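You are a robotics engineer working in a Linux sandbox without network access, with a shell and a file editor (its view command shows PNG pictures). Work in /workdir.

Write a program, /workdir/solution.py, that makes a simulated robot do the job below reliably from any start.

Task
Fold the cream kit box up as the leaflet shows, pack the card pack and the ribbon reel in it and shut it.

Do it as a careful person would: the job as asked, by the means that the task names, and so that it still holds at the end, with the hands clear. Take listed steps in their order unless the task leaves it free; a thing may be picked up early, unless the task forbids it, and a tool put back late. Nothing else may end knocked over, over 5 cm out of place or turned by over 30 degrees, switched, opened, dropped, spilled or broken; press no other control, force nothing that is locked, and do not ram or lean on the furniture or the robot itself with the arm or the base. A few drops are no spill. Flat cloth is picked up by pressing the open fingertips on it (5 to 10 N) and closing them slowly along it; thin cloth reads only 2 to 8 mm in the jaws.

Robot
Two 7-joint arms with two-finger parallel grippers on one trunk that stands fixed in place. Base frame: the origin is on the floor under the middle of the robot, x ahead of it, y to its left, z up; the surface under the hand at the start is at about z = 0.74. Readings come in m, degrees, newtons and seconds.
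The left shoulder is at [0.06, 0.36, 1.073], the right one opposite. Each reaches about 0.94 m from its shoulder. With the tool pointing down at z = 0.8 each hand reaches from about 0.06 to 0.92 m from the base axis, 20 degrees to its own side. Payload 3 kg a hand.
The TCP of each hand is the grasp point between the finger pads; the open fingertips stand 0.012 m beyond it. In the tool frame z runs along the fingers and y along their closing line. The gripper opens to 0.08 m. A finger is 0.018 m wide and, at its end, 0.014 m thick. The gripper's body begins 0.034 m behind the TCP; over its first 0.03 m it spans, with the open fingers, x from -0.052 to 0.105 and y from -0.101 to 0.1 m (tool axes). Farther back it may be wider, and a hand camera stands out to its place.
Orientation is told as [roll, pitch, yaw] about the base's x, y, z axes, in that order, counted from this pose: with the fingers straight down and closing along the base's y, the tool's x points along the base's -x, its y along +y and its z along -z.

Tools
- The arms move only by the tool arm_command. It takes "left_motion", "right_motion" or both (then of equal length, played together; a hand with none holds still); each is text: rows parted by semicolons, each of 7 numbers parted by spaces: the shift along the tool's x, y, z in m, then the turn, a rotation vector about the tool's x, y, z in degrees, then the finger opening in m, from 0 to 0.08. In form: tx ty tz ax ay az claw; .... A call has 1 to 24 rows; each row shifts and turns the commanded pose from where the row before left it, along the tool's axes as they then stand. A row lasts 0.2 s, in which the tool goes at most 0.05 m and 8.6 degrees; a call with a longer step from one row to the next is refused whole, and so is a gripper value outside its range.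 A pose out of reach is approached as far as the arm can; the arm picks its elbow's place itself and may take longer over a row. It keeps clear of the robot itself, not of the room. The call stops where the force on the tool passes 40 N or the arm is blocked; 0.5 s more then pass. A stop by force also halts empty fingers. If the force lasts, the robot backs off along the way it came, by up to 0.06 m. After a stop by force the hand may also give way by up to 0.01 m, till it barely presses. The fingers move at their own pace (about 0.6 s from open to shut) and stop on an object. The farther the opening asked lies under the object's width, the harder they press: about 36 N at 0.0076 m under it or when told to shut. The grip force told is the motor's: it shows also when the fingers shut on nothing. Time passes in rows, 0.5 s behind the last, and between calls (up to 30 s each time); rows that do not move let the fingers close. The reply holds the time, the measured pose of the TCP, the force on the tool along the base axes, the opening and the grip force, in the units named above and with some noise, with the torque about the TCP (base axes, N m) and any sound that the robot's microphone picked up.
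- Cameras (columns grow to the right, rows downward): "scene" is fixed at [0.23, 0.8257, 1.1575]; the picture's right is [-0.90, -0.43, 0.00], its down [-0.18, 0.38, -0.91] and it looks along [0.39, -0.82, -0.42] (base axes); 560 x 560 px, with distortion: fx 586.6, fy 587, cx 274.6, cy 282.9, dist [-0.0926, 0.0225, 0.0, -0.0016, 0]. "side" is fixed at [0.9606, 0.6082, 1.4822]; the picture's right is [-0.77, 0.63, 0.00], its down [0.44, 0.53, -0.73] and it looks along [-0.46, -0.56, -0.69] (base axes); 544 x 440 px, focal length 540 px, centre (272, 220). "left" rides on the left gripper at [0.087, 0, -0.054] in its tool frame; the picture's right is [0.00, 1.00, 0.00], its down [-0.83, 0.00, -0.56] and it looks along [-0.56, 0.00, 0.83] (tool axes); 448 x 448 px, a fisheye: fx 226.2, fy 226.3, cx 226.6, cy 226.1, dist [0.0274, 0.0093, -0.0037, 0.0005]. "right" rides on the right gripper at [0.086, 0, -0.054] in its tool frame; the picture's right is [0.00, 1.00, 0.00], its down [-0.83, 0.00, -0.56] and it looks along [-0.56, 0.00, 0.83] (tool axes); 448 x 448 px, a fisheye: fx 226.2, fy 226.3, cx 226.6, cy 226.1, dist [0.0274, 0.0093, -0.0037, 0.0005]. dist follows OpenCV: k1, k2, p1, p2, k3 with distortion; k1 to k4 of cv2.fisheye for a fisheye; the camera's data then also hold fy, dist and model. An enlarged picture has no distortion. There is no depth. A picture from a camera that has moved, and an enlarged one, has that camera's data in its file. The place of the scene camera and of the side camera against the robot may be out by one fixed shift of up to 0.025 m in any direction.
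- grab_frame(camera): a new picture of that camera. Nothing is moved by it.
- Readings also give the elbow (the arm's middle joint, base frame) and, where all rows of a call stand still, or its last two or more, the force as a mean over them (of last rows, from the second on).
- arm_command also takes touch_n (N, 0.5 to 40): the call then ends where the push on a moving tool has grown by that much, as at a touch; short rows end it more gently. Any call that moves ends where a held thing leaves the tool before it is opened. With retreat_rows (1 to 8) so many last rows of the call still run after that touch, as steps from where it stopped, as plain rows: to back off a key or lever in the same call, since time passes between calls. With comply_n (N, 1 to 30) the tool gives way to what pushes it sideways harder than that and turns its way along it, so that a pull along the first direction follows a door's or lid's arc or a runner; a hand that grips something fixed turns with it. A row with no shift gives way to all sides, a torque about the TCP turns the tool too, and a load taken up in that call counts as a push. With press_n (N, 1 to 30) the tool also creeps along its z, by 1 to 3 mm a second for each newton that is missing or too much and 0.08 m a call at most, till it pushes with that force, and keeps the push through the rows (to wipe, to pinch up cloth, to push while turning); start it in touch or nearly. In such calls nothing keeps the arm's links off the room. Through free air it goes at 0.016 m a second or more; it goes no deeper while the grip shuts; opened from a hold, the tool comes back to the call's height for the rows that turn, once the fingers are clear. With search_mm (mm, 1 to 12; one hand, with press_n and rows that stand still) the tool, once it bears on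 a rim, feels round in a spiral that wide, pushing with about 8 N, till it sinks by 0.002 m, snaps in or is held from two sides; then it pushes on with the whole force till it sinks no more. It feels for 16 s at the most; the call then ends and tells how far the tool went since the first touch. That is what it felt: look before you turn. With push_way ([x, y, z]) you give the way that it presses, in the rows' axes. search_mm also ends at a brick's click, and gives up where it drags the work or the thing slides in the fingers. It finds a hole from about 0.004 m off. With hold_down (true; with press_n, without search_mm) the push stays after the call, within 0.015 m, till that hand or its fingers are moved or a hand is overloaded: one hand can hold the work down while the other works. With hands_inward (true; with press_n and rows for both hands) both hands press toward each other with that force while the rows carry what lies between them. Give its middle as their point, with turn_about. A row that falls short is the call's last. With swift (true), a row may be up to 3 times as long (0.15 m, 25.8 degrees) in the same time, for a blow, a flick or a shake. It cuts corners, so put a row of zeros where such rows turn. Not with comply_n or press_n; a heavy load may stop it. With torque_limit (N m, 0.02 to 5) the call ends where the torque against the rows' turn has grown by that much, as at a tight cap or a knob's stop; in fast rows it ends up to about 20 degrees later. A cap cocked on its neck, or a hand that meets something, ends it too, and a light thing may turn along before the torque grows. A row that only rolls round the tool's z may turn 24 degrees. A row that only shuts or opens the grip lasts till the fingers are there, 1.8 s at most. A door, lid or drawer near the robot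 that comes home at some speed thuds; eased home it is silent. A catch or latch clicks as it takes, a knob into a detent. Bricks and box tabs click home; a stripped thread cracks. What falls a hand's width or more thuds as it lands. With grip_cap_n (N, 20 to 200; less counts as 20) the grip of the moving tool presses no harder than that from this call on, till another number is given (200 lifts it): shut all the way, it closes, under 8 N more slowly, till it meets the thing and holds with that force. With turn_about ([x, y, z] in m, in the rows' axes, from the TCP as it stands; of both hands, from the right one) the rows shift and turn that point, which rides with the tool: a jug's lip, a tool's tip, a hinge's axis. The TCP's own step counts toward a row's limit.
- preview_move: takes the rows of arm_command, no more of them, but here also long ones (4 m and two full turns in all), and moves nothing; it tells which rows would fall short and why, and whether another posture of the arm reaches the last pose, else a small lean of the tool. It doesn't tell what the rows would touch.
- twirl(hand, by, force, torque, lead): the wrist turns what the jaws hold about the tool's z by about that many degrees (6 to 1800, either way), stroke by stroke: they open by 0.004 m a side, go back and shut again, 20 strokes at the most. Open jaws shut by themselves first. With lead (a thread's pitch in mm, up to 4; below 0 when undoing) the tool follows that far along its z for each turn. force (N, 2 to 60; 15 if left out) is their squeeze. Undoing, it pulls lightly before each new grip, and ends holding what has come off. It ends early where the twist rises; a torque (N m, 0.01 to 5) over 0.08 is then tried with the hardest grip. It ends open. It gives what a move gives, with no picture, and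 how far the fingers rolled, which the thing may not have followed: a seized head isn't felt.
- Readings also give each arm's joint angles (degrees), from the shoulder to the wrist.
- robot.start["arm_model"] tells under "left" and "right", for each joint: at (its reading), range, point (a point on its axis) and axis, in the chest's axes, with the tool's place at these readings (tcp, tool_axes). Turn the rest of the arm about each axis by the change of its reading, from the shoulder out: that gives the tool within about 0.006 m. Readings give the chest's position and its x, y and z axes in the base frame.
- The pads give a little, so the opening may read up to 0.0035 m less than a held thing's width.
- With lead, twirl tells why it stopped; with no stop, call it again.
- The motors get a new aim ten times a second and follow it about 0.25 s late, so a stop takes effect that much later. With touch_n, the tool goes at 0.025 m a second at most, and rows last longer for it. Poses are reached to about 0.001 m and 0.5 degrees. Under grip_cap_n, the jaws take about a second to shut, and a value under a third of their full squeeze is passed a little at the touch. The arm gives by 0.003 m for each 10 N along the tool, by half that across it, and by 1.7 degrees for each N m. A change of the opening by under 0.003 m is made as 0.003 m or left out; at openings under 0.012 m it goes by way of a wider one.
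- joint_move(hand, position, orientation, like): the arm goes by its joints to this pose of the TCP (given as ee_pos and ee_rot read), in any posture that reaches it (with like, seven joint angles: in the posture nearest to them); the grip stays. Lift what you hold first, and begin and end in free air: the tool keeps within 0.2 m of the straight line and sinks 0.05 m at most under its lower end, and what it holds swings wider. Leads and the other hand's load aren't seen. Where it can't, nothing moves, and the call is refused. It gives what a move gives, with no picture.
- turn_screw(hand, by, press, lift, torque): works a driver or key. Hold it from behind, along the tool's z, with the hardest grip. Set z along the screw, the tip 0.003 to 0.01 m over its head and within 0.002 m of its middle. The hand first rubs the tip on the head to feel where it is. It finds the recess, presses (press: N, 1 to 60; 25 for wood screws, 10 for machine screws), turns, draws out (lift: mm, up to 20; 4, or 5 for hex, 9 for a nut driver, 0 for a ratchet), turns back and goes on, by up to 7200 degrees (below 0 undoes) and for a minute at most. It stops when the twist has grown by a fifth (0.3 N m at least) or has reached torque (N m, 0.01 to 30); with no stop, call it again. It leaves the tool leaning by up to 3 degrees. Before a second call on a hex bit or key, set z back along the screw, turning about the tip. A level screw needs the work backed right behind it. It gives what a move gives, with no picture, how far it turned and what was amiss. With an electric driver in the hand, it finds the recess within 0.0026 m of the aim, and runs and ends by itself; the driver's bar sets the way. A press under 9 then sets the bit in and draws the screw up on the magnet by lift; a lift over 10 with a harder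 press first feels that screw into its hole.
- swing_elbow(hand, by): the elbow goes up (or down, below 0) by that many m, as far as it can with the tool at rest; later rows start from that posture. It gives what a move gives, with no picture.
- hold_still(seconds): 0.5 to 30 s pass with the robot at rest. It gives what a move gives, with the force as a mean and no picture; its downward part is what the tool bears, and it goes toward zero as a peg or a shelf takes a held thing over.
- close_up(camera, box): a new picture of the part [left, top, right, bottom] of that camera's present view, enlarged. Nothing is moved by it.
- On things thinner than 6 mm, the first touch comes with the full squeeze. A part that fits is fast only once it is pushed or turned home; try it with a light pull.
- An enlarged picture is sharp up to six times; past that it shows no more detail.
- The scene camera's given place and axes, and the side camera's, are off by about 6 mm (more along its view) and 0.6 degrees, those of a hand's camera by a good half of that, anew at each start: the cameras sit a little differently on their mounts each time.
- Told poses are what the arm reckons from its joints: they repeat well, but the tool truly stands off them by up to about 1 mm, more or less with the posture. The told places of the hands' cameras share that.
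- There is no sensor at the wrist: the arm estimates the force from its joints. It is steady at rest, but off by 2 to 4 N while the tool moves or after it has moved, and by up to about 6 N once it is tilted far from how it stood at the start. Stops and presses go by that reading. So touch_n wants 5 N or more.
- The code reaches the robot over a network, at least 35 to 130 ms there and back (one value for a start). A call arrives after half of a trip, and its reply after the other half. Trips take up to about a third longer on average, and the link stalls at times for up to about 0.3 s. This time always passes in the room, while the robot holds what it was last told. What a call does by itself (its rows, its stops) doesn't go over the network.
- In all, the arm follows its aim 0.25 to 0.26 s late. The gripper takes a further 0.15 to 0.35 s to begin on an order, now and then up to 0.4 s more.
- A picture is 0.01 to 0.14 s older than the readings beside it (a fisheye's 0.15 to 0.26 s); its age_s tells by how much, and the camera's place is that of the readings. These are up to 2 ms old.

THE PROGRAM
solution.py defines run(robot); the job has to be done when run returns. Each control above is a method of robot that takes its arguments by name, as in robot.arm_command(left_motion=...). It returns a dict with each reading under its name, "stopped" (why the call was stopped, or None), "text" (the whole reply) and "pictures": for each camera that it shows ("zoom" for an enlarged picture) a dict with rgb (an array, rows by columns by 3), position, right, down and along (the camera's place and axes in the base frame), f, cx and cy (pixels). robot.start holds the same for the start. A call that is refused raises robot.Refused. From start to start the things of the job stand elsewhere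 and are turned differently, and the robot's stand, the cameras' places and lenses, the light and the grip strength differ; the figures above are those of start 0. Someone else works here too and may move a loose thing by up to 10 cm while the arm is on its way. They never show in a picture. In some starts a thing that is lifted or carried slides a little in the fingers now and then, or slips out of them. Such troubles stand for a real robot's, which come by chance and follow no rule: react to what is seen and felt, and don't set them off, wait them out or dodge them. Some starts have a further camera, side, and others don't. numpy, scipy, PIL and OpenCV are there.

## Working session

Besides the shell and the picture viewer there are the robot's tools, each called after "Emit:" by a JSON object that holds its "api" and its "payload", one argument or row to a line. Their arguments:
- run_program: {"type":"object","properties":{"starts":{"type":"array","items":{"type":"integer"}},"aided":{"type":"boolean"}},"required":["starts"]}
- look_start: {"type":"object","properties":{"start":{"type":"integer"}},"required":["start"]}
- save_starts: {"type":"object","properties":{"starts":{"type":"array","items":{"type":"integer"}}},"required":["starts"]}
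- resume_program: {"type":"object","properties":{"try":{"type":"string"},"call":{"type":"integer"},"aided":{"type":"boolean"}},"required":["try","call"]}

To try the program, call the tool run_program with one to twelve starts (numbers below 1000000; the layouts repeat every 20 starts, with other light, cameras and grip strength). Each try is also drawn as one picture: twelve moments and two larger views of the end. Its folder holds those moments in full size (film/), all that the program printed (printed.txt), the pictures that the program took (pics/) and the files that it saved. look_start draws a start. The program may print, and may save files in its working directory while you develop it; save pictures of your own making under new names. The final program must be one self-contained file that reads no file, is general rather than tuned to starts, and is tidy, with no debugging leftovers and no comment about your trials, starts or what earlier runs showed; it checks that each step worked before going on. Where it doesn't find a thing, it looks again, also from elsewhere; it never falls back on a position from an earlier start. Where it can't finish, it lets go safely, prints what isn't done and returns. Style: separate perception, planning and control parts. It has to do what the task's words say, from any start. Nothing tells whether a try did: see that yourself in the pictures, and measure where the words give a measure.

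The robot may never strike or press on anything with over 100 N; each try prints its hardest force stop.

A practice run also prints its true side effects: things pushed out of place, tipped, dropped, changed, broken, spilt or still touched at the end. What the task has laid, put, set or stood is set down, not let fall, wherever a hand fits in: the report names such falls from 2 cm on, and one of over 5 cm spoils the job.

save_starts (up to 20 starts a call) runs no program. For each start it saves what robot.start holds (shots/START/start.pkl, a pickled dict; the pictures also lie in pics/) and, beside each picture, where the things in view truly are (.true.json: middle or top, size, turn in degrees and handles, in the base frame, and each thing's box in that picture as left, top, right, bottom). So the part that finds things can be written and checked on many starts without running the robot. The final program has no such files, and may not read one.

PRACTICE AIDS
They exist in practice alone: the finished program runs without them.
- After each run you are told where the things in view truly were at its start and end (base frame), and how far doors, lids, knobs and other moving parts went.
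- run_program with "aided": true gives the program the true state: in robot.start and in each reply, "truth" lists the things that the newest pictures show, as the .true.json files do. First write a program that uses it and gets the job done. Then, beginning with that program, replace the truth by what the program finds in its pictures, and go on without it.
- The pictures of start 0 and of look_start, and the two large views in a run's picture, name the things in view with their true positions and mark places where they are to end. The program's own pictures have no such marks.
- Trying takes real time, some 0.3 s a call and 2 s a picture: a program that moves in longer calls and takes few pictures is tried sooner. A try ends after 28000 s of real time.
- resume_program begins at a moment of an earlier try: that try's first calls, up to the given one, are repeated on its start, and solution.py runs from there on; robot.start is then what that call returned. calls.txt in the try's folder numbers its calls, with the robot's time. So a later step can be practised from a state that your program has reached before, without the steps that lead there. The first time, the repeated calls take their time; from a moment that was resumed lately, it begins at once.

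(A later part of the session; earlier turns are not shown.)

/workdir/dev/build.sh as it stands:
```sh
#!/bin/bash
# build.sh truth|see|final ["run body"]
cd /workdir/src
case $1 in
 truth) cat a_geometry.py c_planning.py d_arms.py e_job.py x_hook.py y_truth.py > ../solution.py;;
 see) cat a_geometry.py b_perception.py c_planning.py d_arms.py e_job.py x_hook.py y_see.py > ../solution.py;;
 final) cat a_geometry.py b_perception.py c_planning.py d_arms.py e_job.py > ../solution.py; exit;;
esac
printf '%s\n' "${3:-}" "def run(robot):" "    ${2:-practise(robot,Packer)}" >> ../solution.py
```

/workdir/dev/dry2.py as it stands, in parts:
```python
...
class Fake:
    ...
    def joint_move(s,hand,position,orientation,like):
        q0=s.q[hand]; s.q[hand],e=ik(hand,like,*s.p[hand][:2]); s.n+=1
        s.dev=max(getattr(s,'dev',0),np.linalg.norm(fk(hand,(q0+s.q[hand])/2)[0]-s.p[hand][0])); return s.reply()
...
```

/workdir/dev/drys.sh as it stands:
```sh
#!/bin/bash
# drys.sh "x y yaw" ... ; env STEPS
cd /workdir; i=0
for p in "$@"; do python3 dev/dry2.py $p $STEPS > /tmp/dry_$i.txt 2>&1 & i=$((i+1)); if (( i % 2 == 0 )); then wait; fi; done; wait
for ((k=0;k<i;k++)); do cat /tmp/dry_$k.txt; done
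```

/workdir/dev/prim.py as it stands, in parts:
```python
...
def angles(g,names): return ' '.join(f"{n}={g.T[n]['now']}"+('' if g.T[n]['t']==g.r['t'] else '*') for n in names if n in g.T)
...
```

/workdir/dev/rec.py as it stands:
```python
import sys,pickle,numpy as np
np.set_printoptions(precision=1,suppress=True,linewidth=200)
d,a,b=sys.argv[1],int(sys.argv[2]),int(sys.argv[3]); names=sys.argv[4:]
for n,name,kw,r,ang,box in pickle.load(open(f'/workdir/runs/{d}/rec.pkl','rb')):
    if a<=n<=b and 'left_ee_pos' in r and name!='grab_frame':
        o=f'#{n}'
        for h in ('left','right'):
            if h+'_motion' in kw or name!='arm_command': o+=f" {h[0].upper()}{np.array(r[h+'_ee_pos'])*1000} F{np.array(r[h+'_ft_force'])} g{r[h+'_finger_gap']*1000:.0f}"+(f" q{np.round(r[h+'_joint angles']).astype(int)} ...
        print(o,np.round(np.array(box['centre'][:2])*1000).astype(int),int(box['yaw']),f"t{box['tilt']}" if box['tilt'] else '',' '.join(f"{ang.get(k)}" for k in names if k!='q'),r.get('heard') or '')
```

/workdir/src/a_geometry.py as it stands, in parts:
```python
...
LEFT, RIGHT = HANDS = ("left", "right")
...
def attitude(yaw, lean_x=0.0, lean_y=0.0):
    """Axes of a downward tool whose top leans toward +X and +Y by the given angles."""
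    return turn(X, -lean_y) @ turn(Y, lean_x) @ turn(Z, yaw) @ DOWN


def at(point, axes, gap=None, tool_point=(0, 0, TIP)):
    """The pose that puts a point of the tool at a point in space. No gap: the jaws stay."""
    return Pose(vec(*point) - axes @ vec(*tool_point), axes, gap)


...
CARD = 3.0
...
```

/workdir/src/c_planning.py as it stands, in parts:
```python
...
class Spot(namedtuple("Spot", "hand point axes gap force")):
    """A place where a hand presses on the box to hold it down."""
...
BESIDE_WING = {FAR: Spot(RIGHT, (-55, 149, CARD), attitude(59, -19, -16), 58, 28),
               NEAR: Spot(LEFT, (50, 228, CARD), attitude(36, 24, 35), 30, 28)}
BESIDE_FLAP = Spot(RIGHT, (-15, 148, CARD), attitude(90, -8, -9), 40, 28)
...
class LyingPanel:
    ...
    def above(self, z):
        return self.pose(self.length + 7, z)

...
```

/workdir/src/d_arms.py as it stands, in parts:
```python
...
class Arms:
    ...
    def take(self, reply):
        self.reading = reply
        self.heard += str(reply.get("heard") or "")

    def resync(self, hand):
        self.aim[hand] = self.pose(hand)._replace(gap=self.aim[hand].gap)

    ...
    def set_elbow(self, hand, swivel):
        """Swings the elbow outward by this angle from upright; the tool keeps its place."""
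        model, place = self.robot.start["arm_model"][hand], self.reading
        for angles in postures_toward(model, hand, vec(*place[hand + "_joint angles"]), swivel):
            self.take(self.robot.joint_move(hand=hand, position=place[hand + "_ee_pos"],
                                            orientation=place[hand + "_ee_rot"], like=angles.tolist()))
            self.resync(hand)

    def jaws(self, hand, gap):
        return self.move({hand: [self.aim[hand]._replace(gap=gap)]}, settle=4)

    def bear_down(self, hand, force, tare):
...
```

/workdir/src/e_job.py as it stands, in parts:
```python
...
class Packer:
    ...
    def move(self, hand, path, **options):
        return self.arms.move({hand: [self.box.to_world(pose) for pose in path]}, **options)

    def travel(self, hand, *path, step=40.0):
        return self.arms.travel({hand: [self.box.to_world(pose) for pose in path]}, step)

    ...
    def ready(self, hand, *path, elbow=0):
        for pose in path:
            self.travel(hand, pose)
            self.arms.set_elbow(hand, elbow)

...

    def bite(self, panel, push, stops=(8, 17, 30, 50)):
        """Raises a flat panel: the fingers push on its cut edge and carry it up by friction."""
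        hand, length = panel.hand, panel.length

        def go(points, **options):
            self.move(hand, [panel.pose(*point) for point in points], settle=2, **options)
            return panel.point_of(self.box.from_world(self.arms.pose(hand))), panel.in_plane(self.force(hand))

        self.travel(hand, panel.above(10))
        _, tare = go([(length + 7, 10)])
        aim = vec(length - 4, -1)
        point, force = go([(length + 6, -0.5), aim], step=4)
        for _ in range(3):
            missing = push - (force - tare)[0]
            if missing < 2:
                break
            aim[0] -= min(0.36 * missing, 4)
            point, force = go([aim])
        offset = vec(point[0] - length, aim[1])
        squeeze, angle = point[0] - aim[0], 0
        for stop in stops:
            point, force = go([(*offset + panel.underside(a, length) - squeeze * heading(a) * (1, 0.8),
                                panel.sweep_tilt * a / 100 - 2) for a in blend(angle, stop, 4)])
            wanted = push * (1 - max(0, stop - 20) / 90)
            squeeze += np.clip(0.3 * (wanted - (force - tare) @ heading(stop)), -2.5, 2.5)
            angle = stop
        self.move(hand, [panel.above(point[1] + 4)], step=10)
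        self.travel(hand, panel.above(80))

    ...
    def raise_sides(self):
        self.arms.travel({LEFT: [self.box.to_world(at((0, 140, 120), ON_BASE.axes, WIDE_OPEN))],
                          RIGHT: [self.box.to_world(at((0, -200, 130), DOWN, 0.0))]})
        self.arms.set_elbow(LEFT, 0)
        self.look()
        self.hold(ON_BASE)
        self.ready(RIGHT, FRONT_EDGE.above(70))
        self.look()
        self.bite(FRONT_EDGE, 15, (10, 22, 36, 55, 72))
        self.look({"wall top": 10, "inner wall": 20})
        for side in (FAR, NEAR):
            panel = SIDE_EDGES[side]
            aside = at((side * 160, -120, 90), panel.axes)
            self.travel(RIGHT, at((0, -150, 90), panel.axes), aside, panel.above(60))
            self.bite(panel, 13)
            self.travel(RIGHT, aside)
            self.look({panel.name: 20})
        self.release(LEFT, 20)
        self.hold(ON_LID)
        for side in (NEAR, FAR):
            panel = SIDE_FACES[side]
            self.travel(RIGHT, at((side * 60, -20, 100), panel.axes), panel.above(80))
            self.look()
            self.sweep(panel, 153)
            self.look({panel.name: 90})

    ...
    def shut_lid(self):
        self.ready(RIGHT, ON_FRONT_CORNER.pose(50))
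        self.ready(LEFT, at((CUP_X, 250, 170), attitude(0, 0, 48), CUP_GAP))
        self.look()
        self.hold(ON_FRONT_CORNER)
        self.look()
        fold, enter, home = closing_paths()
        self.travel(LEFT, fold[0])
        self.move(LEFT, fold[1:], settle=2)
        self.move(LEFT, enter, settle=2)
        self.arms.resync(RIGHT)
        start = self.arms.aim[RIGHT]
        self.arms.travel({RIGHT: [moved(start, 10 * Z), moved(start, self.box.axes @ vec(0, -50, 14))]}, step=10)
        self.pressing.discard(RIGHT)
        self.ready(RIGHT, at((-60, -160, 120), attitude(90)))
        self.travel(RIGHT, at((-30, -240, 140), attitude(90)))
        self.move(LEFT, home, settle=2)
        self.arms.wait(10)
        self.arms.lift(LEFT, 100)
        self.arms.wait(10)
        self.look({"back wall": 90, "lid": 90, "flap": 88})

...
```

Emit:
{"api": "run_program", "payload": {
  "starts": [15,11,1],
  "aided": true
}}

```text
start 15: the program ran to its end; ended at 474 s after 239 calls; force stops 0; side effects: none; picture: runs/056_start15/film.png
truly, at the start (base frame, m): cream kit box middle [0.422, 0.168, 0.741], turned 0.0 degrees; card pack middle [0.446, -0.186, 0.756], turned -76.0 degrees; cream kit box inside top [0.422, 0.17, 0.743], turned 0.0 degrees; ribbon reel middle [0.573, -0.162, 0.756], turned -79.0 degrees; leaflet middle [0.721, 0.217, 0.873], turned -101.0 degrees; cream kit box right back ear middle [0.534, 0.261, 0.741], turned to 0.0 degrees (shut 90.0, open 0.0); cream kit box right lid wing middle [0.523, 0.352, 0.741], turned to 0.0 degrees (shut 90.0, open 0.0); cream kit box right side middle [0.535, 0.168, 0.741], turned to -0.0 degrees (shut 90.0, open 0.0); cream kit box back wall middle [0.421, 0.261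, 0.741], turned to -0.0 degrees (shut 90.0, open 0.0); cream kit box lid middle [0.421, 0.349, 0.741], turned to -0.0 degrees (shut 90.0, open 0.0); cream kit box lid flap middle [0.421, 0.433, 0.741], turned to 0.0 degrees (shut 90.0, open 0.0); goods board middle [0.515, -0.173, 0.744], turned -79.0 degrees; cream kit box right front ear middle [0.535, 0.076, 0.741], turned to -0.0 degrees (shut 90.0, open 0.0); cream kit box left lid wing middle [0.319, 0.352, 0.741], turned to 0.0 degrees (shut 90.0, open 0.0); cream kit box left back ear middle [0.308, 0.26, 0.741], turned to 0.0 degrees (shut 90.0, open 0.0); cream kit box front wall middle [0.422, 0.075, 0.741], turned to -0.0 degrees (shut 90.0, open 0.0)
truly, at the end (base frame, m): cream kit box middle [0.414, 0.124, 0.742], turned 1.0 degrees; card pack middle [0.446, -0.186, 0.756], turned -76.0 degrees; cream kit box inside top [0.414, 0.126, 0.743], turned 1.0 degrees; ribbon reel middle [0.573, -0.162, 0.756], turned -79.0 degrees; cream kit box left lid wing middle [0.309, 0.307, 0.742], turned to 0.0 degrees (shut 90.0, open 0.0); cream kit box right lid wing middle [0.493, 0.31, 0.761], turned to 88.6 degrees (shut 90.0, open 0.0); cream kit box left back ear middle [0.355, 0.189, 0.769], turned to 85.6 degrees (shut 90.0, open 0.0); cream kit box lid flap middle [0.41, 0.389, 0.742], turned to 0.1 degrees (shut 90.0, open 0.0); cream kit box lid middle [0.411, 0.305, 0.741], turned to 0.0 degrees (shut 90.0, open 0.0); cream kit box back wall middle [0.413, 0.217, 0.742], turned to -0.1 degrees (shut 90.0, open 0.0); cream kit box left side middle [0.327, 0.123, 0.768], turned to 88.7 degrees (shut 90.0, open 0.0); cream kit box right back ear middle [0.471, 0.191, 0.769], turned to 85.1 degrees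 (shut 90.0, open 0.0); leaflet middle [0.721, 0.217, 0.873], turned -101.0 degrees; cream kit box left front ear middle [0.358, 0.06, 0.769], turned to 89.6 degrees (shut 90.0, open 0.0); cream kit box wall top middle [0.416, 0.061, 0.795], turned to 79.4 degrees (shut 90.0, open 0.0); cream kit box right side middle [0.501, 0.126, 0.768], turned to 88.7 degrees (shut 90.0, open 0.0)
truly, parts that move: cream kit box right back ear turns from 90 (shut) to 0 (open) degrees: 0 at the start, -18.2 to 144.1 on the way, 85.1 at the end; cream kit box right lid wing turns from 90 (shut) to 0 (open) degrees: 0 at the start, 0 to 148.6 on the way, 88.6 at the end; cream kit box right side turns from 90 (shut) to 0 (open) degrees: -0 at the start, -0 to 144.4 on the way, 88.7 at the end; cream kit box back wall turns from 90 (shut) to 0 (open) degrees: -0 at the start, -1.8 to 0.3 on the way, -0.1 at the end; cream kit box lid turns from 90 (shut) to 0 (open) degrees: -0 at the start, -0.3 to 1.3 on the way, 0 at the end; cream kit box lid flap turns from 90 (shut) to 0 (open) degrees: 0 at the start, 0 to 0.1 on the way, 0.1 at the end; cream kit box right front ear turns from 90 (shut) to 0 (open) degrees: -0 at the start, -17.9 to 145.8 on the way, 89.6 at the end; cream kit box left lid wing turns from 90 (shut) to 0 (open) degrees: 0 at the start, 0 to 3.5 on the way, 0 at the end

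start 11: the program ran to its end; ended at 714 s after 378 calls; force stops 0; side effects: kitbox inner is still touched; kitbox lid is still touched; picture: runs/056_start11/film.png
truly, at the start (base frame, m): cream kit box middle [0.686, 0.09, 0.741], turned 15.0 degrees; card pack middle [0.662, -0.247, 0.756], turned -92.0 degrees; cream kit box inside top [0.686, 0.091, 0.743], turned 15.0 degrees; ribbon reel middle [0.792, -0.257, 0.756], turned -95.0 degrees; cream kit box lid middle [0.64, 0.265, 0.741], turned to -0.0 degrees (shut 90.0, open 0.0); cream kit box left lid wing middle [0.541, 0.243, 0.741], turned to 0.0 degrees (shut 90.0, open 0.0); cream kit box back wall middle [0.663, 0.18, 0.741], turned to -0.0 degrees (shut 90.0, open 0.0); cream kit box lid flap middle [0.62, 0.346, 0.741], turned to 0.0 degrees (shut 90.0, open 0.0); cream kit box left back ear middle [0.553, 0.151, 0.741], turned to 0.0 degrees (shut 90.0, open 0.0); cream kit box right lid wing middle [0.738, 0.294, 0.741], turned to 0.0 degrees (shut 90.0, open 0.0); cream kit box right back ear middle [0.772, 0.208, 0.741], turned to 0.0 degrees (shut 90.0, open 0.0); cream kit box left side middle [0.576, 0.061, 0.741], turned to -0.0 degrees (shut 90.0, open 0.0); cream kit box right side middle [0.796, 0.118, 0.741], turned to -0.0 degrees (shut 90.0, open 0.0); goods board middle [0.732, -0.252, 0.744], turned -95.0 degrees; cream kit box front wall middle [0.709, 0.0, 0.741], turned to -0.0 degrees (shut 90.0, open 0.0); cream kit box left front ear middle [0.6, -0.028, 0.741], turned to -0.0 degrees (shut 90.0, open 0.0)
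truly, at the end (base frame, m): cream kit box middle [0.55, 0.091, 0.741], turned 1.0 degrees; card pack middle [0.575, 0.094, 0.751], turned 2.0 degrees; cream kit box inside top [0.55, 0.092, 0.743], turned 1.0 degrees; ribbon reel middle [0.508, 0.093, 0.751], turned -88.0 degrees; cream kit box right front ear middle [0.608, 0.028, 0.767], turned to 88.1 degrees (shut 90.0, open 0.0); cream kit box lid flap middle [0.551, 0.034, 0.783], turned to 85.0 degrees (shut 90.0, open 0.0); cream kit box right lid wing middle [0.632, 0.096, 0.78], turned to 89.3 degrees (shut 90.0, open 0.0); cream kit box lid middle [0.55, 0.098, 0.799], turned to 88.1 degrees (shut 90.0, open 0.0); cream kit box inner wall middle [0.552, 0.006, 0.794], turned to 78.1 degrees (shut 90.0, open 0.0); cream kit box right side middle [0.636, 0.093, 0.768], turned to 91.5 degrees (shut 90.0, open 0.0); cream kit box front wall middle [0.552, 0.004, 0.759], turned to 40.6 degrees (shut 90.0, open 0.0); cream kit box wall top middle [0.553, -0.017, 0.779], turned to 35.5 degrees (shut 90.0, open 0.0); cream kit box right back ear middle [0.605, 0.155, 0.767], turned to 89.5 degrees (shut 90.0, open 0.0); cream kit box back wall middle [0.548, 0.159, 0.768], turned to 87.3 degrees (shut 90.0, open 0.0); cream kit box left front ear middle [0.439, -0.005, 0.743], turned to 1.3 degrees (shut 90.0, open 0.0); cream kit box left lid wing middle [0.448, 0.093, 0.8], turned to 0.5 degrees (shut 90.0, open 0.0)
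truly, parts that move: cream kit box lid turns from 90 (shut) to 0 (open) degrees: -0 at the start, -0.2 to 88.1 on the way, 88.1 at the end; cream kit box left lid wing turns from 90 (shut) to 0 (open) degrees: 0 at the start, -0.1 to 9 on the way, 0.5 at the end; cream kit box back wall turns from 90 (shut) to 0 (open) degrees: -0 at the start, -5 to 87.3 on the way, 87.3 at the end; cream kit box lid flap turns from 90 (shut) to 0 (open) degrees: 0 at the start, 0 to 103.3 on the way, 85 at the end; cream kit box left back ear turns from 90 (shut) to 0 (open) degrees: 0 at the start, 0 to 1.2 on the way, 1 at the end; cream kit box right lid wing turns from 90 (shut) to 0 (open) degrees: 0 at the start, 0 to 149.1 on the way, 89.3 at the end; cream kit box right back ear turns from 90 (shut) to 0 (open) degrees: 0 at the start, -14.9 to 143.8 on the way, 89.5 at the end; cream kit box left side turns from 90 (shut) to 0 (open) degrees: -0 at the start, -0 to 10.9 on the way, 1 at the end

start 1: the program ran to its end; ended at 725 s after 380 calls; force stops 1, the hardest at 45 N; side effects: kitbox inner is still touched; kitbox lid is still touched; kitbox flap is still touched; picture: runs/056_start1/film.png
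truly, at the start (base frame, m): cream kit box middle [0.539, 0.065, 0.741], turned -14.0 degrees; card pack middle [0.54, -0.22, 0.756], turned -98.0 degrees; cream kit box inside top [0.539, 0.067, 0.743], turned -14.0 degrees; ribbon reel middle [0.668, -0.245, 0.756], turned -101.0 degrees; cream kit box back wall middle [0.561, 0.156, 0.741], turned to -0.0 degrees (shut 90.0, open 0.0); cream kit box left back ear middle [0.451, 0.182, 0.741], turned to 0.0 degrees (shut 90.0, open 0.0); cream kit box lid middle [0.582, 0.241, 0.741], turned to -0.0 degrees (shut 90.0, open 0.0); cream kit box left side middle [0.429, 0.092, 0.741], turned to -0.0 degrees (shut 90.0, open 0.0); cream kit box left lid wing middle [0.484, 0.269, 0.741], turned to 0.0 degrees (shut 90.0, open 0.0); cream kit box right back ear middle [0.671, 0.128, 0.741], turned to 0.0 degrees (shut 90.0, open 0.0); cream kit box right side middle [0.649, 0.038, 0.741], turned to -0.0 degrees (shut 90.0, open 0.0); cream kit box right lid wing middle [0.682, 0.22, 0.741], turned to 0.0 degrees (shut 90.0, open 0.0); goods board middle [0.609, -0.233, 0.744], turned -101.0 degrees; cream kit box front wall middle [0.516, -0.025, 0.741], turned to -0.0 degrees (shut 90.0, open 0.0); cream kit box lid flap middle [0.602, 0.322, 0.741], turned to 0.0 degrees (shut 90.0, open 0.0); leaflet middle [0.818, 0.127, 0.873], turned -95.0 degrees
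truly, at the end (base frame, m): cream kit box middle [0.499, 0.087, 0.741], turned 4.0 degrees; card pack middle [0.523, 0.092, 0.751], turned 4.0 degrees; cream kit box inside top [0.499, 0.089, 0.743], turned 4.0 degrees; ribbon reel middle [0.457, 0.089, 0.751], turned -87.0 degrees; cream kit box lid flap middle [0.5, 0.064, 0.894], turned to 18.2 degrees (shut 90.0, open 0.0); cream kit box left front ear middle [0.394, -0.012, 0.752], turned to 1.3 degrees (shut 90.0, open 0.0); cream kit box right lid wing middle [0.58, 0.114, 0.827], turned to 88.4 degrees (shut 90.0, open 0.0); cream kit box lid middle [0.497, 0.125, 0.838], turned to 56.9 degrees (shut 90.0, open 0.0); cream kit box left side middle [0.388, 0.08, 0.751], turned to 21.7 degrees (shut 90.0, open 0.0); cream kit box left lid wing middle [0.416, 0.103, 0.827], turned to 89.6 degrees (shut 90.0, open 0.0); cream kit box inner wall middle [0.504, 0.004, 0.789], turned to 72.3 degrees (shut 90.0, open 0.0); cream kit box wall top middle [0.506, -0.021, 0.778], turned to 52.9 degrees (shut 90.0, open 0.0); cream kit box front wall middle [0.505, 0.0, 0.758], turned to 38.0 degrees (shut 90.0, open 0.0); cream kit box right side middle [0.585, 0.093, 0.768], turned to 90.7 degrees (shut 90.0, open 0.0); cream kit box right front ear middle [0.56, 0.027, 0.768], turned to 87.4 degrees (shut 90.0, open 0.0); cream kit box right back ear middle [0.552, 0.154, 0.768], turned to 89.1 degrees (shut 90.0, open 0.0)
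truly, parts that move: cream kit box back wall turns from 90 (shut) to 0 (open) degrees: -0 at the start, -2.5 to 88.2 on the way, 42.2 at the end; cream kit box left back ear turns from 90 (shut) to 0 (open) degrees: 0 at the start, 0 to 0.2 on the way, 0.1 at the end; cream kit box lid turns from 90 (shut) to 0 (open) degrees: -0 at the start, -0.9 to 56.9 on the way, 56.9 at the end; cream kit box left side turns from 90 (shut) to 0 (open) degrees: -0 at the start, -0 to 22.1 on the way, 21.7 at the end; cream kit box left lid wing turns from 90 (shut) to 0 (open) degrees: 0 at the start, 0 to 150.6 on the way, 89.6 at the end; cream kit box right back ear turns from 90 (shut) to 0 (open) degrees: 0 at the start, -19.2 to 144.6 on the way, 89.1 at the end; cream kit box right side turns from 90 (shut) to 0 (open) degrees: -0 at the start, -0 to 144.8 on the way, 90.7 at the end; cream kit box right lid wing turns from 90 (shut) to 0 (open) degrees: 0 at the start, 0 to 147.9 on the way, 88.4 at the end
```

```bash
cd /workdir; for s in 15 11 1; do echo "--- $s"; cut -c1-220 runs/056_start$s/log.txt; done
```

```text
--- 15
== #0 t=0 find the box
  #3 survey (421.6,167.6,0.2)  
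  #6 calib (421.6,167.6,0.2)  
  #9 calib (421.6,167.6,0.2)  
  goal [416. 116.   0.] 2
== #9 t=10 slide the blank within reach
  #13 look (421.6,167.6,0.2)  
  #19 look (413.1,117.4,-0.9)  
== #19 t=26 raise the sides
  #22 look (413.0,117.4,-0.9)  
  #26 hold left F[-1.4 -3.7 31.6]
  #29 look (413.1,117.6,-1.0)  
  #43 look (413.1,120.4,-1.0) WT=2 IW=28 
  #59 look (411.3,119.7,-1.8) fs=20 
  #76 look (414.7,120.4,-0.4) ns=11 
  #81 hold left F[ 2.9 -4.4 28.4]
  #84 look (414.2,120.7,-0.1)  
  #91 look (414.2,121.1,-0.1) ns=86 nfe=-9 nbe=-9 
  #94 look (414.2,121.1,-0.1)  
  #101 look (413.9,121.1,-0.2) fs=86 ffe=-6 fbe=-6 
== #101 t=168 fold the ears in
  #112 look (413.7,121.4,-0.1) fs=80 ffe=86 
  #121 look (413.5,121.4,-0.2) ns=80 nfe=85 
  #126 hold right F[ 2.2  0.6 24.4]
  #130 look (413.6,121.4,-0.3)  
  #139 look (413.7,121.4,-0.2) nbe=86 
  #151 look (413.9,121.4,-0.1) ns=87 fbe=85 
== #151 t=310 raise the front wall
  #164 look (414.1,121.6,-0.1) fs=90 
  #171 look (413.4,122.8,-0.7) FW=47 WT=3 
== #171 t=354 roll the front wall in and lock its tabs
  #178 hold left F[ 4.2 -1.7 27.8]
  #182 look (413.7,122.6,-0.6) fs=86 
   #193 ! heard: click, click
  #197 look (413.6,122.6,-0.6) FW=90 WT=80 IW=100 ns=89 nfe=90 fs=89 ffe=90 
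== #197 t=401 fold the wings
  #208 hold right F[ 2.6 -5.8 27.9]
  #211 look (413.3,123.4,-0.3)  
  #224 look (414.3,125.6,0.9) fw=18 
  #231 look (414.2,126.2,1.0) fw=89 
FAIL #237 Refused('it found no way there; nothing moved') ['fold_wings:872', 'ready:673', 'set_elbow:617', 'call:1005', 'call:67', '_answer:53'] 
   (414.4,124.3,1.1) FW=90 WT=79 IW=100 ns=89 nfe=90 nbe=86 fs=89 ffe=90 fbe=85 fw=89 
   [4.5, 5.2, -9.1, 145.1, 2.2, 29.7, 30.6] [63.7, 42.8, 10.8, 89.3, -10.1, 49.0, -102.7] [1.8, 0.6, -3.3] [0.2, 0.5, 0.9]
--- 11
== #0 t=0 find the box
  #3 survey (686.0,89.9,14.6)  
  #6 calib (686.0,89.9,14.6)  
  #9 calib (686.0,89.9,14.6)  
  goal [544.  92.   0.] 1
== #9 t=9 slide the blank within reach
  #13 look (686.1,89.9,14.6)  
  #22 look (546.4,90.1,0.3)  
== #22 t=34 raise the sides
  #26 look (546.4,90.1,0.3)  
  #30 hold left F[-0.  -3.6 30. ]
  #33 look (546.4,90.1,0.2)  
  #47 look (546.6,93.0,0.7) IW=28 
  #61 look (545.9,92.4,0.1) fs=19 
  #75 look (547.3,92.6,0.4)  
  #80 hold left F[-2.1 -2.6 30.8]
  #83 look (546.3,92.7,0.6)  
  #90 look (546.3,92.7,0.6)  
  #93 look (546.3,92.7,0.6)  
  #100 look (546.3,93.1,0.5) fs=85 
== #100 t=174 fold the ears in
  #111 look (546.2,93.1,0.5) fs=79 ffe=86 
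  #120 look (546.4,93.0,0.3)  
  #125 hold right F[-3.5 -2.1 25. ]
  #129 look (546.7,93.1,0.5) WT=1 
  #139 look (546.7,93.3,0.6)  
  #151 look (546.8,93.3,0.5) fbe=85 
== #151 t=314 raise the front wall
  #165 look (546.9,93.4,0.6) fs=90 
  #172 look (546.4,94.6,-0.3) FW=48 
== #172 t=357 roll the front wall in and lock its tabs
  #179 hold left F[ 0.5 -2.2 28.9]
  #184 look (546.3,94.6,-0.1) fs=86 fbe=81 
   #190 ! stopped in row 5 (right hand): the held thing left the tool; the commanded pose is now the measured one
  #200 look (544.6,98.9,-0.7) FW=90 WT=51 IW=124 BW=-5 L=20 fs=88 ffe=90 tilt15
== #200 t=405 fold the wings
  #208 hold right F[-2.8 -9.  26.5]
  #211 look (547.8,83.4,0.9) FW=52 WT=33 IW=72 BW=-1 L=1 fs=86 ffe=86 
  #222 look (548.3,84.6,1.5) fw=19 
  #229 look (548.5,85.0,1.6) fw=89 
  #241 hold left F[-4.9 -1.5 29.7]
  #244 look (548.3,84.6,1.7) fw=72 
  #255 look (551.7,84.3,2.4)  tilt1
  #262 look (551.7,84.3,2.4)  tilt1
== #262 t=517 crease the flap
  #271 hold right F[-4.8 -8.9 27.5]
  #274 look (551.4,84.5,3.0)  
  #286 look (549.6,83.2,2.1) F=19 
  #293 look (549.6,83.3,2.0) F=59 
== #293 t=569 raise the back wall
  #306 look (548.8,89.0,1.9) FW=46 BW=-0 
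  #316 look (548.5,88.9,1.6) BW=15 L=5 fw=89 
  #326 look (547.8,88.1,2.1) FW=48 IW=71 BW=42 fbe=85 
== #326 t=632 pack the card pack
  #329 thing (547.9,88.1,2.1)  
  #342 look (548.0,88.5,2.1)  
== #342 t=654 pack the ribbon reel
  #345 thing (548.1,88.5,2.1)  
  #356 look (548.0,88.3,2.1) FW=43 WT=34 IW=72 
== #356 t=672 shut the lid
  #364 look (548.1,88.4,2.1)  
  #368 hold right F[-7.2 -7.7 25.7]
  #370 look (548.4,87.4,1.9) FW=38 WT=41 IW=85 tilt2
   #377 ! right hand out of reach, approached as far as the arm can: row 3 (row 3: the arm would meet the other arm; short by 0.009 m and 2.0 degrees)
FAIL #377 Blocked('out of reach') ['shut_lid:961', 'ready:672', 'travel:659', 'travel:608', 'move:601'] 
   (549.8,90.8,1.3) FW=40 WT=36 IW=78 BW=87 L=88 F=85 fs=92 ffe=88 fbe=90 fw=89 
   [31.4, 37.6, -3.4, 101.8, 10.6, 51.5, 23.0] [49.2, 15.0, -14.9, 134.6, 10.7, 30.2, -66.3] [-1.7, 1.5, 3.7] [1.4, -3.0, 0.2]
--- 1
== #0 t=0 find the box
  #3 survey (538.9,65.2,-13.9)  
  #6 calib (539.0,65.2,-13.9)  
  #9 calib (539.0,65.2,-13.9)  
  goal [488.  92.   0.] 2
== #9 t=10 slide the blank within reach
  #13 look (539.0,65.2,-13.9)  
  #20 look (489.9,88.5,-0.0)  
== #20 t=30 raise the sides
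  #25 look (490.0,88.6,0.0)  
  #29 hold left F[ 1.9 -2.4 29.7]
  #32 look (490.1,88.7,-0.0)  
  #46 look (489.9,91.3,0.0) WT=2 IW=28 
  #62 look (486.9,90.6,-1.0) fs=19 
  #79 look (491.4,90.6,0.3)  
  #84 hold left F[ 2.  -5.4 30.8]
  #87 look (490.7,91.4,0.4)  
  #94 look (492.3,91.7,0.8) ns=22 
  #97 look (492.3,91.7,0.8)  
  #104 look (491.9,91.7,0.7) fs=86 ffe=-7 fbe=-7 
== #104 t=178 fold the ears in
  #115 look (491.6,91.6,0.7) fs=80 ffe=86 
  #124 look (491.6,92.1,0.7)  
  #129 hold right F[-0.1  0.7 24.8]
  #133 look (491.5,92.1,0.6)  
  #142 look (491.6,91.7,0.7)  
  #155 look (491.7,91.7,0.6) fbe=86 
== #155 t=320 raise the front wall
  #169 look (491.7,91.7,0.6) fs=90 
  #176 look (491.1,93.0,0.0) FW=47 WT=4 ffe=87 
== #176 t=365 roll the front wall in and lock its tabs
  #183 hold left F[-1.1 -4.  30.6]
  #187 look (491.1,93.3,-0.0) fs=87 ffe=86 fbe=84 
   #191 ! stopped in row 5 (right hand): the held thing left the tool; the commanded pose is now the measured one
  #202 look (491.1,93.1,0.0) FW=90 WT=73 IW=106 fs=89 ffe=90 
== #202 t=412 fold the wings
  #212 hold right F[ 1.6 -4.2 28.2]
  #215 look (490.9,93.2,-0.0)  
  #226 look (492.2,94.7,0.8) fw=18 
  #233 look (492.8,95.3,0.9) fw=88 
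  #245 hold left F[-2.6 -4.5 28.2]
  #248 look (492.4,93.2,1.1) fw=72 
  #259 look (499.2,92.5,2.6) nw=16 
  #266 look (500.1,92.4,2.7) nw=90 
== #266 t=532 crease the flap
  #276 hold right F[-0.5 -2.7 29.8]
  #279 look (499.0,92.6,3.3)  
  #291 look (497.3,91.5,2.4) F=20 
  #298 look (497.3,91.5,2.4) F=59 
== #298 t=587 raise the back wall
  #310 look (496.4,89.7,2.7)  
  #320 look (497.0,89.9,2.5) BW=15 fw=88 tilt1
  #332 look (496.6,88.7,3.1) FW=52 WT=42 IW=73 BW=43 F=47 fs=87 ffe=86 
== #332 t=653 pack the card pack
  #335 thing (496.6,88.8,3.1)  
  #348 look (496.6,88.7,3.1)  
== #348 t=675 pack the ribbon reel
  #351 thing (496.6,88.7,3.1)  
  #362 look (495.9,85.6,4.2) FW=47 fs=89 
== #362 t=694 shut the lid
  #370 look (495.9,85.6,4.2)  
  #374 hold right F[-2.4 -5.3 26. ]
  #376 look (496.1,84.4,4.2) FW=44 WT=50 IW=71 tilt3
   #379 ! stopped in row 13 (left hand): the force on the tool passed its limit at 45 N (the readings are from after the stop); the commanded pose is now the measured one
FAIL #379 Blocked('stopped in row 13 (left hand): the force on the tool passed its limit at 45 N (the readings are from after the stop); the commanded pose is now the measured one') ['shut_lid:955', 'move:656', 'move:601
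   (500.0,70.8,3.7) FW=38 WT=53 IW=72 BW=42 L=57 F=19 ns=22 nw=90 fs=91 ffe=87 fbe=89 fw=88 
   [16.7, 19.0, 9.4, 123.2, 28.4, 42.3, 5.4] [43.1, 21.9, 9.2, 138.6, 69.2, 8.0, -110.7] [1.2, -2.2, 3.3] [2.0, -2.0, 5.6]
```

```bash
cd /workdir; python3 dev/rec.py 056_start11 48 73 "right side" "left side" | cut -c1-150; echo; python3 dev/rec.py 056_start1 64 77 "left side"| cut -c1-150;  echo; python3 dev/rec.py 056_start15 61 74 "left side"| cut -c1-150; echo;  python3 dev/rec.py 056_start11 244 254 "left lid wing"| cut -c1-150; echo; python3 dev/rec.py 053_start11 58 72 "left side"| cut -c1-150
```

```text
#48 R[701.6  52.7 815.1] F[-0.7 -2.9 -0.4] g0 [547  93] 1  0.1 0.1 
#49 R[702.5  51.9 765. ] F[-0.6 -1.5 -0.7] g0 [547  93] 1  0.1 0.1 
#50 R[702.3  52.3 765. ] F[-1.8 -1.4 -0.2] g0 [547  93] 1  0.1 0.1 
#51 R[693.8  51.7 754.8] F[ 7.4 -1.2 -0.7] g0 [547  93] 1  0.2 0.1 
#52 R[693.3  51.  755.9] F[10.2 -2.  -1.3] g0 [546  93] 0  0.5 0.1 
#53 R[692.2  51.  761.8] F[ 6.4 -4.4 -1.5] g0 [546  93] 0  6.9 0.2 
#54 R[689.8  50.3 769.2] F[ 8.1 -4.6 -2.2] g0 [546  93] 0  15.4 0.2 
#55 R[685.1  50.1 780.4] F[ 8.2 -4.3 -0.4] g0 [546  93] 0  28.6 0.2 
#56 R[674.5  50.  794. ] F[ 6.8 -5.1  2.8] g0 [546  92] 0  47.2 0.2 
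#57 R[702.3  52.9 798.5] F[-0.3 -2.5 -2.3] g0 [546  92] 0  19.3 0.2 
#58 R[702.8  53.2 834.7] F[ 1.1 -4.   0. ] g0 [546  92] 0  19.3 0.2 
#59 R[707.8 -28.1 841.4] F[-0.9 -2.  -0.2] g0 [546  92] 0  19.3 0.2 
#62 R[514.4 -53.9 841.7] F[-2.1 -4.  -1.6] g0 [546  92] 0  19.3 0.2 
#63 R[390.5  50.7 815.4] F[ 1.1 -4.3 -1.6] g0 [546  92] 0  19.3 0.2 
#64 R[391.7  49.7 764.4] F[ 1.6 -3.   1.3] g0 [546  92] 0  19.3 0.2 
#65 R[390.4  49.5 765.2] F[ 1.9 -4.  -1.2] g0 [546  92] 0  19.3 0.2 
#66 R[397.4  49.7 754.1] F[-9.4 -2.1  2.6] g0 [546  92] 0  19.3 0.1 
#67 R[398.8  49.1 759.8] F[-8.4 -3.5 -1.1] g0 [547  93] 0  19.3 6.6 
#68 R[400.8  49.8 767.1] F[-6.9 -2.7 -0.4] g0 [547  93] 0  19.3 10.9 
#69 R[409.   49.8 778.5] F[-0.9 -1.2 -2.2] g0 [547  93] 1  19.3 0.1 
#70 R[420.6  49.6 789.8] F[ 0.7 -2.5 -0.7] g0 [547  93] 0  19.3 0.1 
#71 R[389.9  49.8 794.8] F[ 1.4 -2.1 -0.4] g0 [547  93] 0  19.3 0.1 
#72 R[390.9  49.3 835.5] F[-1.3 -2.1  1.5] g0 [547  93] 0  19.3 0.1 
#73 R[385.7 -29.1 842.6] F[ 0.4 -3.7 -0.4] g0 [547  93] 0  19.3 0.1 

#64 R[330.7  50.7 815.9] F[-0.3 -0.5  0.4] g0 [487  90] -1  0.1 
#65 R[330.8  50.5 765.3] F[ 0.4 -1.7  1.6] g0 [487  90] -1  0.1 
#66 R[331.3  51.1 765.5] F[-0.1 -1.1  0.7] g0 [487  90] -1  0.1 
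#67 R[339.7  51.1 755.8] F[-6.3 -0.2  3.7] g0 [488  90] -1  0.5 
#68 R[341.1  51.3 755.6] F[-8.4 -0.7  4.4] g0 [489  91] 0  0.6 
#69 R[342.1  51.3 755.5] F[-10.4  -0.9   4.9] g0 [490  91] 0  0.6 
#70 R[342.5  51.3 755.5] F[-10.7  -1.9   5.1] g0 [490  91] 0  0.5 
#71 R[343.6  51.  760.4] F[-8.7 -1.   0.5] g0 [491  91] 0  5.6 
#72 R[350.3  51.2 768.6] F[-0.1  0.2  0.6] g0 [491  91] 0  1.1 
#73 R[356.3  51.  777.1] F[-0.7 -0.4  0.5] g0 [491  91] 0  1.1 
#74 R[367.2  50.9 788.3] F[ 1.1 -0.4  0.4] g0 [491  91] 0  1.1 
#75 R[331.4  50.7 792.8] F[ 1.1 -0.4  0.9] g0 [491  91] 0  1.1 
#76 R[332.1  50.8 835.2] F[ 0.4 -0.5  0.6] g0 [491  91] 0  1.1 
#77 R[324.4 -29.4 841.3] F[0.1 0.6 1.1] g0 [491  91] 0  1.1 

#61 R[255.2  82.3 814.7] F[-0.1  2.   0. ] g0 [411 120] -2  0.1 
#62 R[255.   81.8 765. ] F[ 1.6  1.4 -0.5] g0 [411 120] -2  0.1 
#63 R[254.4  82.6 764.9] F[ 1.5  1.5 -0.1] g0 [411 120] -2  0.1 
#64 R[263.1  82.9 754.8] F[-6.2  2.1  2.9] g0 [412 120] -2  0.4 
#65 R[264.   82.5 754.8] F[-8.   1.7  3. ] g0 [412 120] -1  0.3 
#66 R[264.5  82.7 754.8] F[-9.   1.7  3.6] g0 [413 120] -1  0.4 
#67 R[265.1  82.4 755. ] F[-9.4  2.3  3.3] g0 [413 120] -1  0.4 
#68 R[266.6  82.2 759.7] F[-7.6  2.2 -1. ] g0 [414 120] -1  3.6 
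#69 R[268.5  82.2 766.7] F[-8.1  2.1 -1. ] g0 [414 120] -1  11.5 
#70 R[272.6  81.7 776.8] F[-9.3  1.   0.4] g0 [415 120] 0  23.0 
#71 R[287.6  81.9 790.4] F[ 0.4  1.4 -0.7] g0 [415 120] 0  10.8 
#72 R[255.5  82.3 794.9] F[1.9 1.1 0.3] g0 [415 120] 0  10.8 
#73 R[255.   82.6 835. ] F[1.7 3.  0.3] g0 [415 120] 0  10.8 
#74 R[248.2   2.4 843. ] F[1.1 1.7 0.7] g0 [415 120] 0  10.8 

#245 R[400.9 264.9 764.6] F[-1.3 -2.9 -0.7] g0 [548  85] 2  0.1 
#246 R[401.3 265.4 764.5] F[-1.3 -3.5  1.4] g0 [548  85] 2  0.1 
#247 R[406.6 266.4 753.5] F[-9.7 -3.1  3.9] g0 [548  85] 2  -0.1 
#248 R[407.  265.9 757.1] F[-8.4 -2.4 -0.5] g0 [550  84] 2 t1 4.9 
#249 R[408.8 265.6 762.9] F[-9.7 -6.7 -0.9] g0 [552  84] 2 t1 9.0 
#250 R[417.1 265.3 772.5] F[-0.9 -2.3 -0.3] g0 [552  84] 2  -0.0 
#251 R[426.  265.5 781.5] F[ 1.2 -3.1 -0.6] g0 [552  84] 2  -0.0 
#252 R[401.7 265.4 786.5] F[ 0.5 -2.  -0.5] g0 [552  84] 2  -0.0 
#253 R[401.  265.1 834.1] F[-1.9 -2.6 -0.3] g0 [552  84] 2 t1 -0.0 

#58 L[597.  379.4 753.4] F[0.1 1.1 0. ] g42 R[617.2 -94.6 753. ] F[ 2.5 -3.8 -0.2] g51 [630  91] 19  0.0 
#59 L[598.8 381.9 753.7] F[-0.1 -0.2  1.4] g42 R[570.5 -92.1 753.4] F[ 0.8 -2.9 -1.6] g51 [624  96] 18  0.0 
#60 L[603.2 380.4 753.1] F[0.5 0.3 0. ] g42 R[522.1 -86.8 752.7] F[ 1.8 -3.7 -1.2] g51 [624  95] 18  0.0 
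#61 L[606.8 375.2 753.6] F[-0.3  1.3  0. ] g42 R[474.9 -80.  753. ] F[ 0.3 -0.8 -1.6] g51 [624  92] 18  0.0 
#62 L[606.8 375.3 753.5] F[-0.2  0.7  0.6] g42 R[471.3 -79.4 752.8] F[-1.2 -3.  -1.3] g51 [624  91] 18  0.0 
#63 L[605.5 374.2 862. ] F[ 0.3 -0.2  0.4] g42 R[471.4 -80.1 861.2] F[ 1.3 -2.  -0.8] g51 [624  91] 18  0.0 
```

```bash
cd /workdir; python3 - <<'E'
s=open('src/e_job.py').read()
s=s.replace("def bite(self, panel, push, stops=(8, 17, 30, 50)):","def bite(self, panel, push, stops=(9, 18, 30, 48), ramp=10):")
s=s.replace("panel.sweep_tilt * a / 100 - 2)","np.interp(a, (1, 9), (-2, ramp)))")
s=s.replace("(10, 22, 36, 55, 72))","(10, 22, 36, 55, 72), ramp=-2)")
s=s.replace('''        self.ready(RIGHT, at((-60, -160, 120), attitude(90)))
        self.travel(RIGHT, at((-30, -240, 140), attitude(90)))
''','''        self.travel(RIGHT, at((-30, -250, 120), attitude(90)))
''')
s=s.replace("self.move(hand, [panel.above(point[1] + 4)], step=10)","self.move(hand, [panel.above(point[1] + 4)], step=10)")
open('src/e_job.py','w').write(s)
s=open('src/c_planning.py').read()
s=s.replace("Spot(LEFT, (50, 228, CARD)","Spot(LEFT, (45, 228, CARD)")
open('src/c_planning.py','w').write(s)
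s=open('src/d_arms.py').read()
s=s.replace('''            self.take(self.robot.joint_move(hand=hand, position=place[hand + "_ee_pos"],
                                            orientation=place[hand + "_ee_rot"], like=angles.tolist()))
            self.resync(hand)
''','''            try:
                self.take(self.robot.joint_move(hand=hand, position=place[hand + "_ee_pos"],
                                                orientation=place[hand + "_ee_rot"], like=angles.tolist()))
            except self.robot.Refused:
                return
            self.resync(hand)
''')
open('src/d_arms.py','w').write(s)
E
dev/drys.sh "416 120 0" "545 70 0"; dev/build.sh truth; python3 dev/rec.py 056_start15 232 237 q | cut -c1-250
```

```text
#215 arms(22,w6,l7,crease_flap:255/bite:66)
[416.0, 120.0, 0.0] calls 282 t 640 dev 4
#177 arms(25,fore2,l7,fold_wings:234/ready:34)
[545.0, 70.0, 0.0] calls 284 t 640 dev 5
#232 L[519.3 397.5 881.5] F[ 1.1  0.3 -2.8] g30 q[  4   5  -9 145   2  30  30] [414 126] 1   
#233 R[353.  267.9 833.8] F[1.5 0.1 2.3] g58 q[ 68  38  -4 107 -34  16  41] [414 124] 1   
#234 R[292.  274.4 872.5] F[0.3 1.7 0.5] g0 q[ 45  40  29  97 -23  49 -38] [414 124] 1   
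#235 L[519.6 398.4 881.2] F[ 1.3  1.4 -2.1] g30 q[  4   5  -9 145   2  30  31] R[292.2 274.6 872.6] F[-0.8  1.3  0.6] g0 q[ 59  36  12  97  -9  47 -46] [414 124] 1   
#236 L[519.6 398.4 881.2] F[ 0.5  1.3 -2. ] g30 q[  4   5  -9 145   2  30  31] R[292.5 274.7 872.9] F[-0.2  1.7  0.8] g0 q[ 70  36   0  98   1  47 -52] [414 124] 1   
#237 R[271.  310.4 851.5] F[0.2 0.5 0.9] g0 q[  64   43   11   89  -10   49 -103] [414 124] 1   
```

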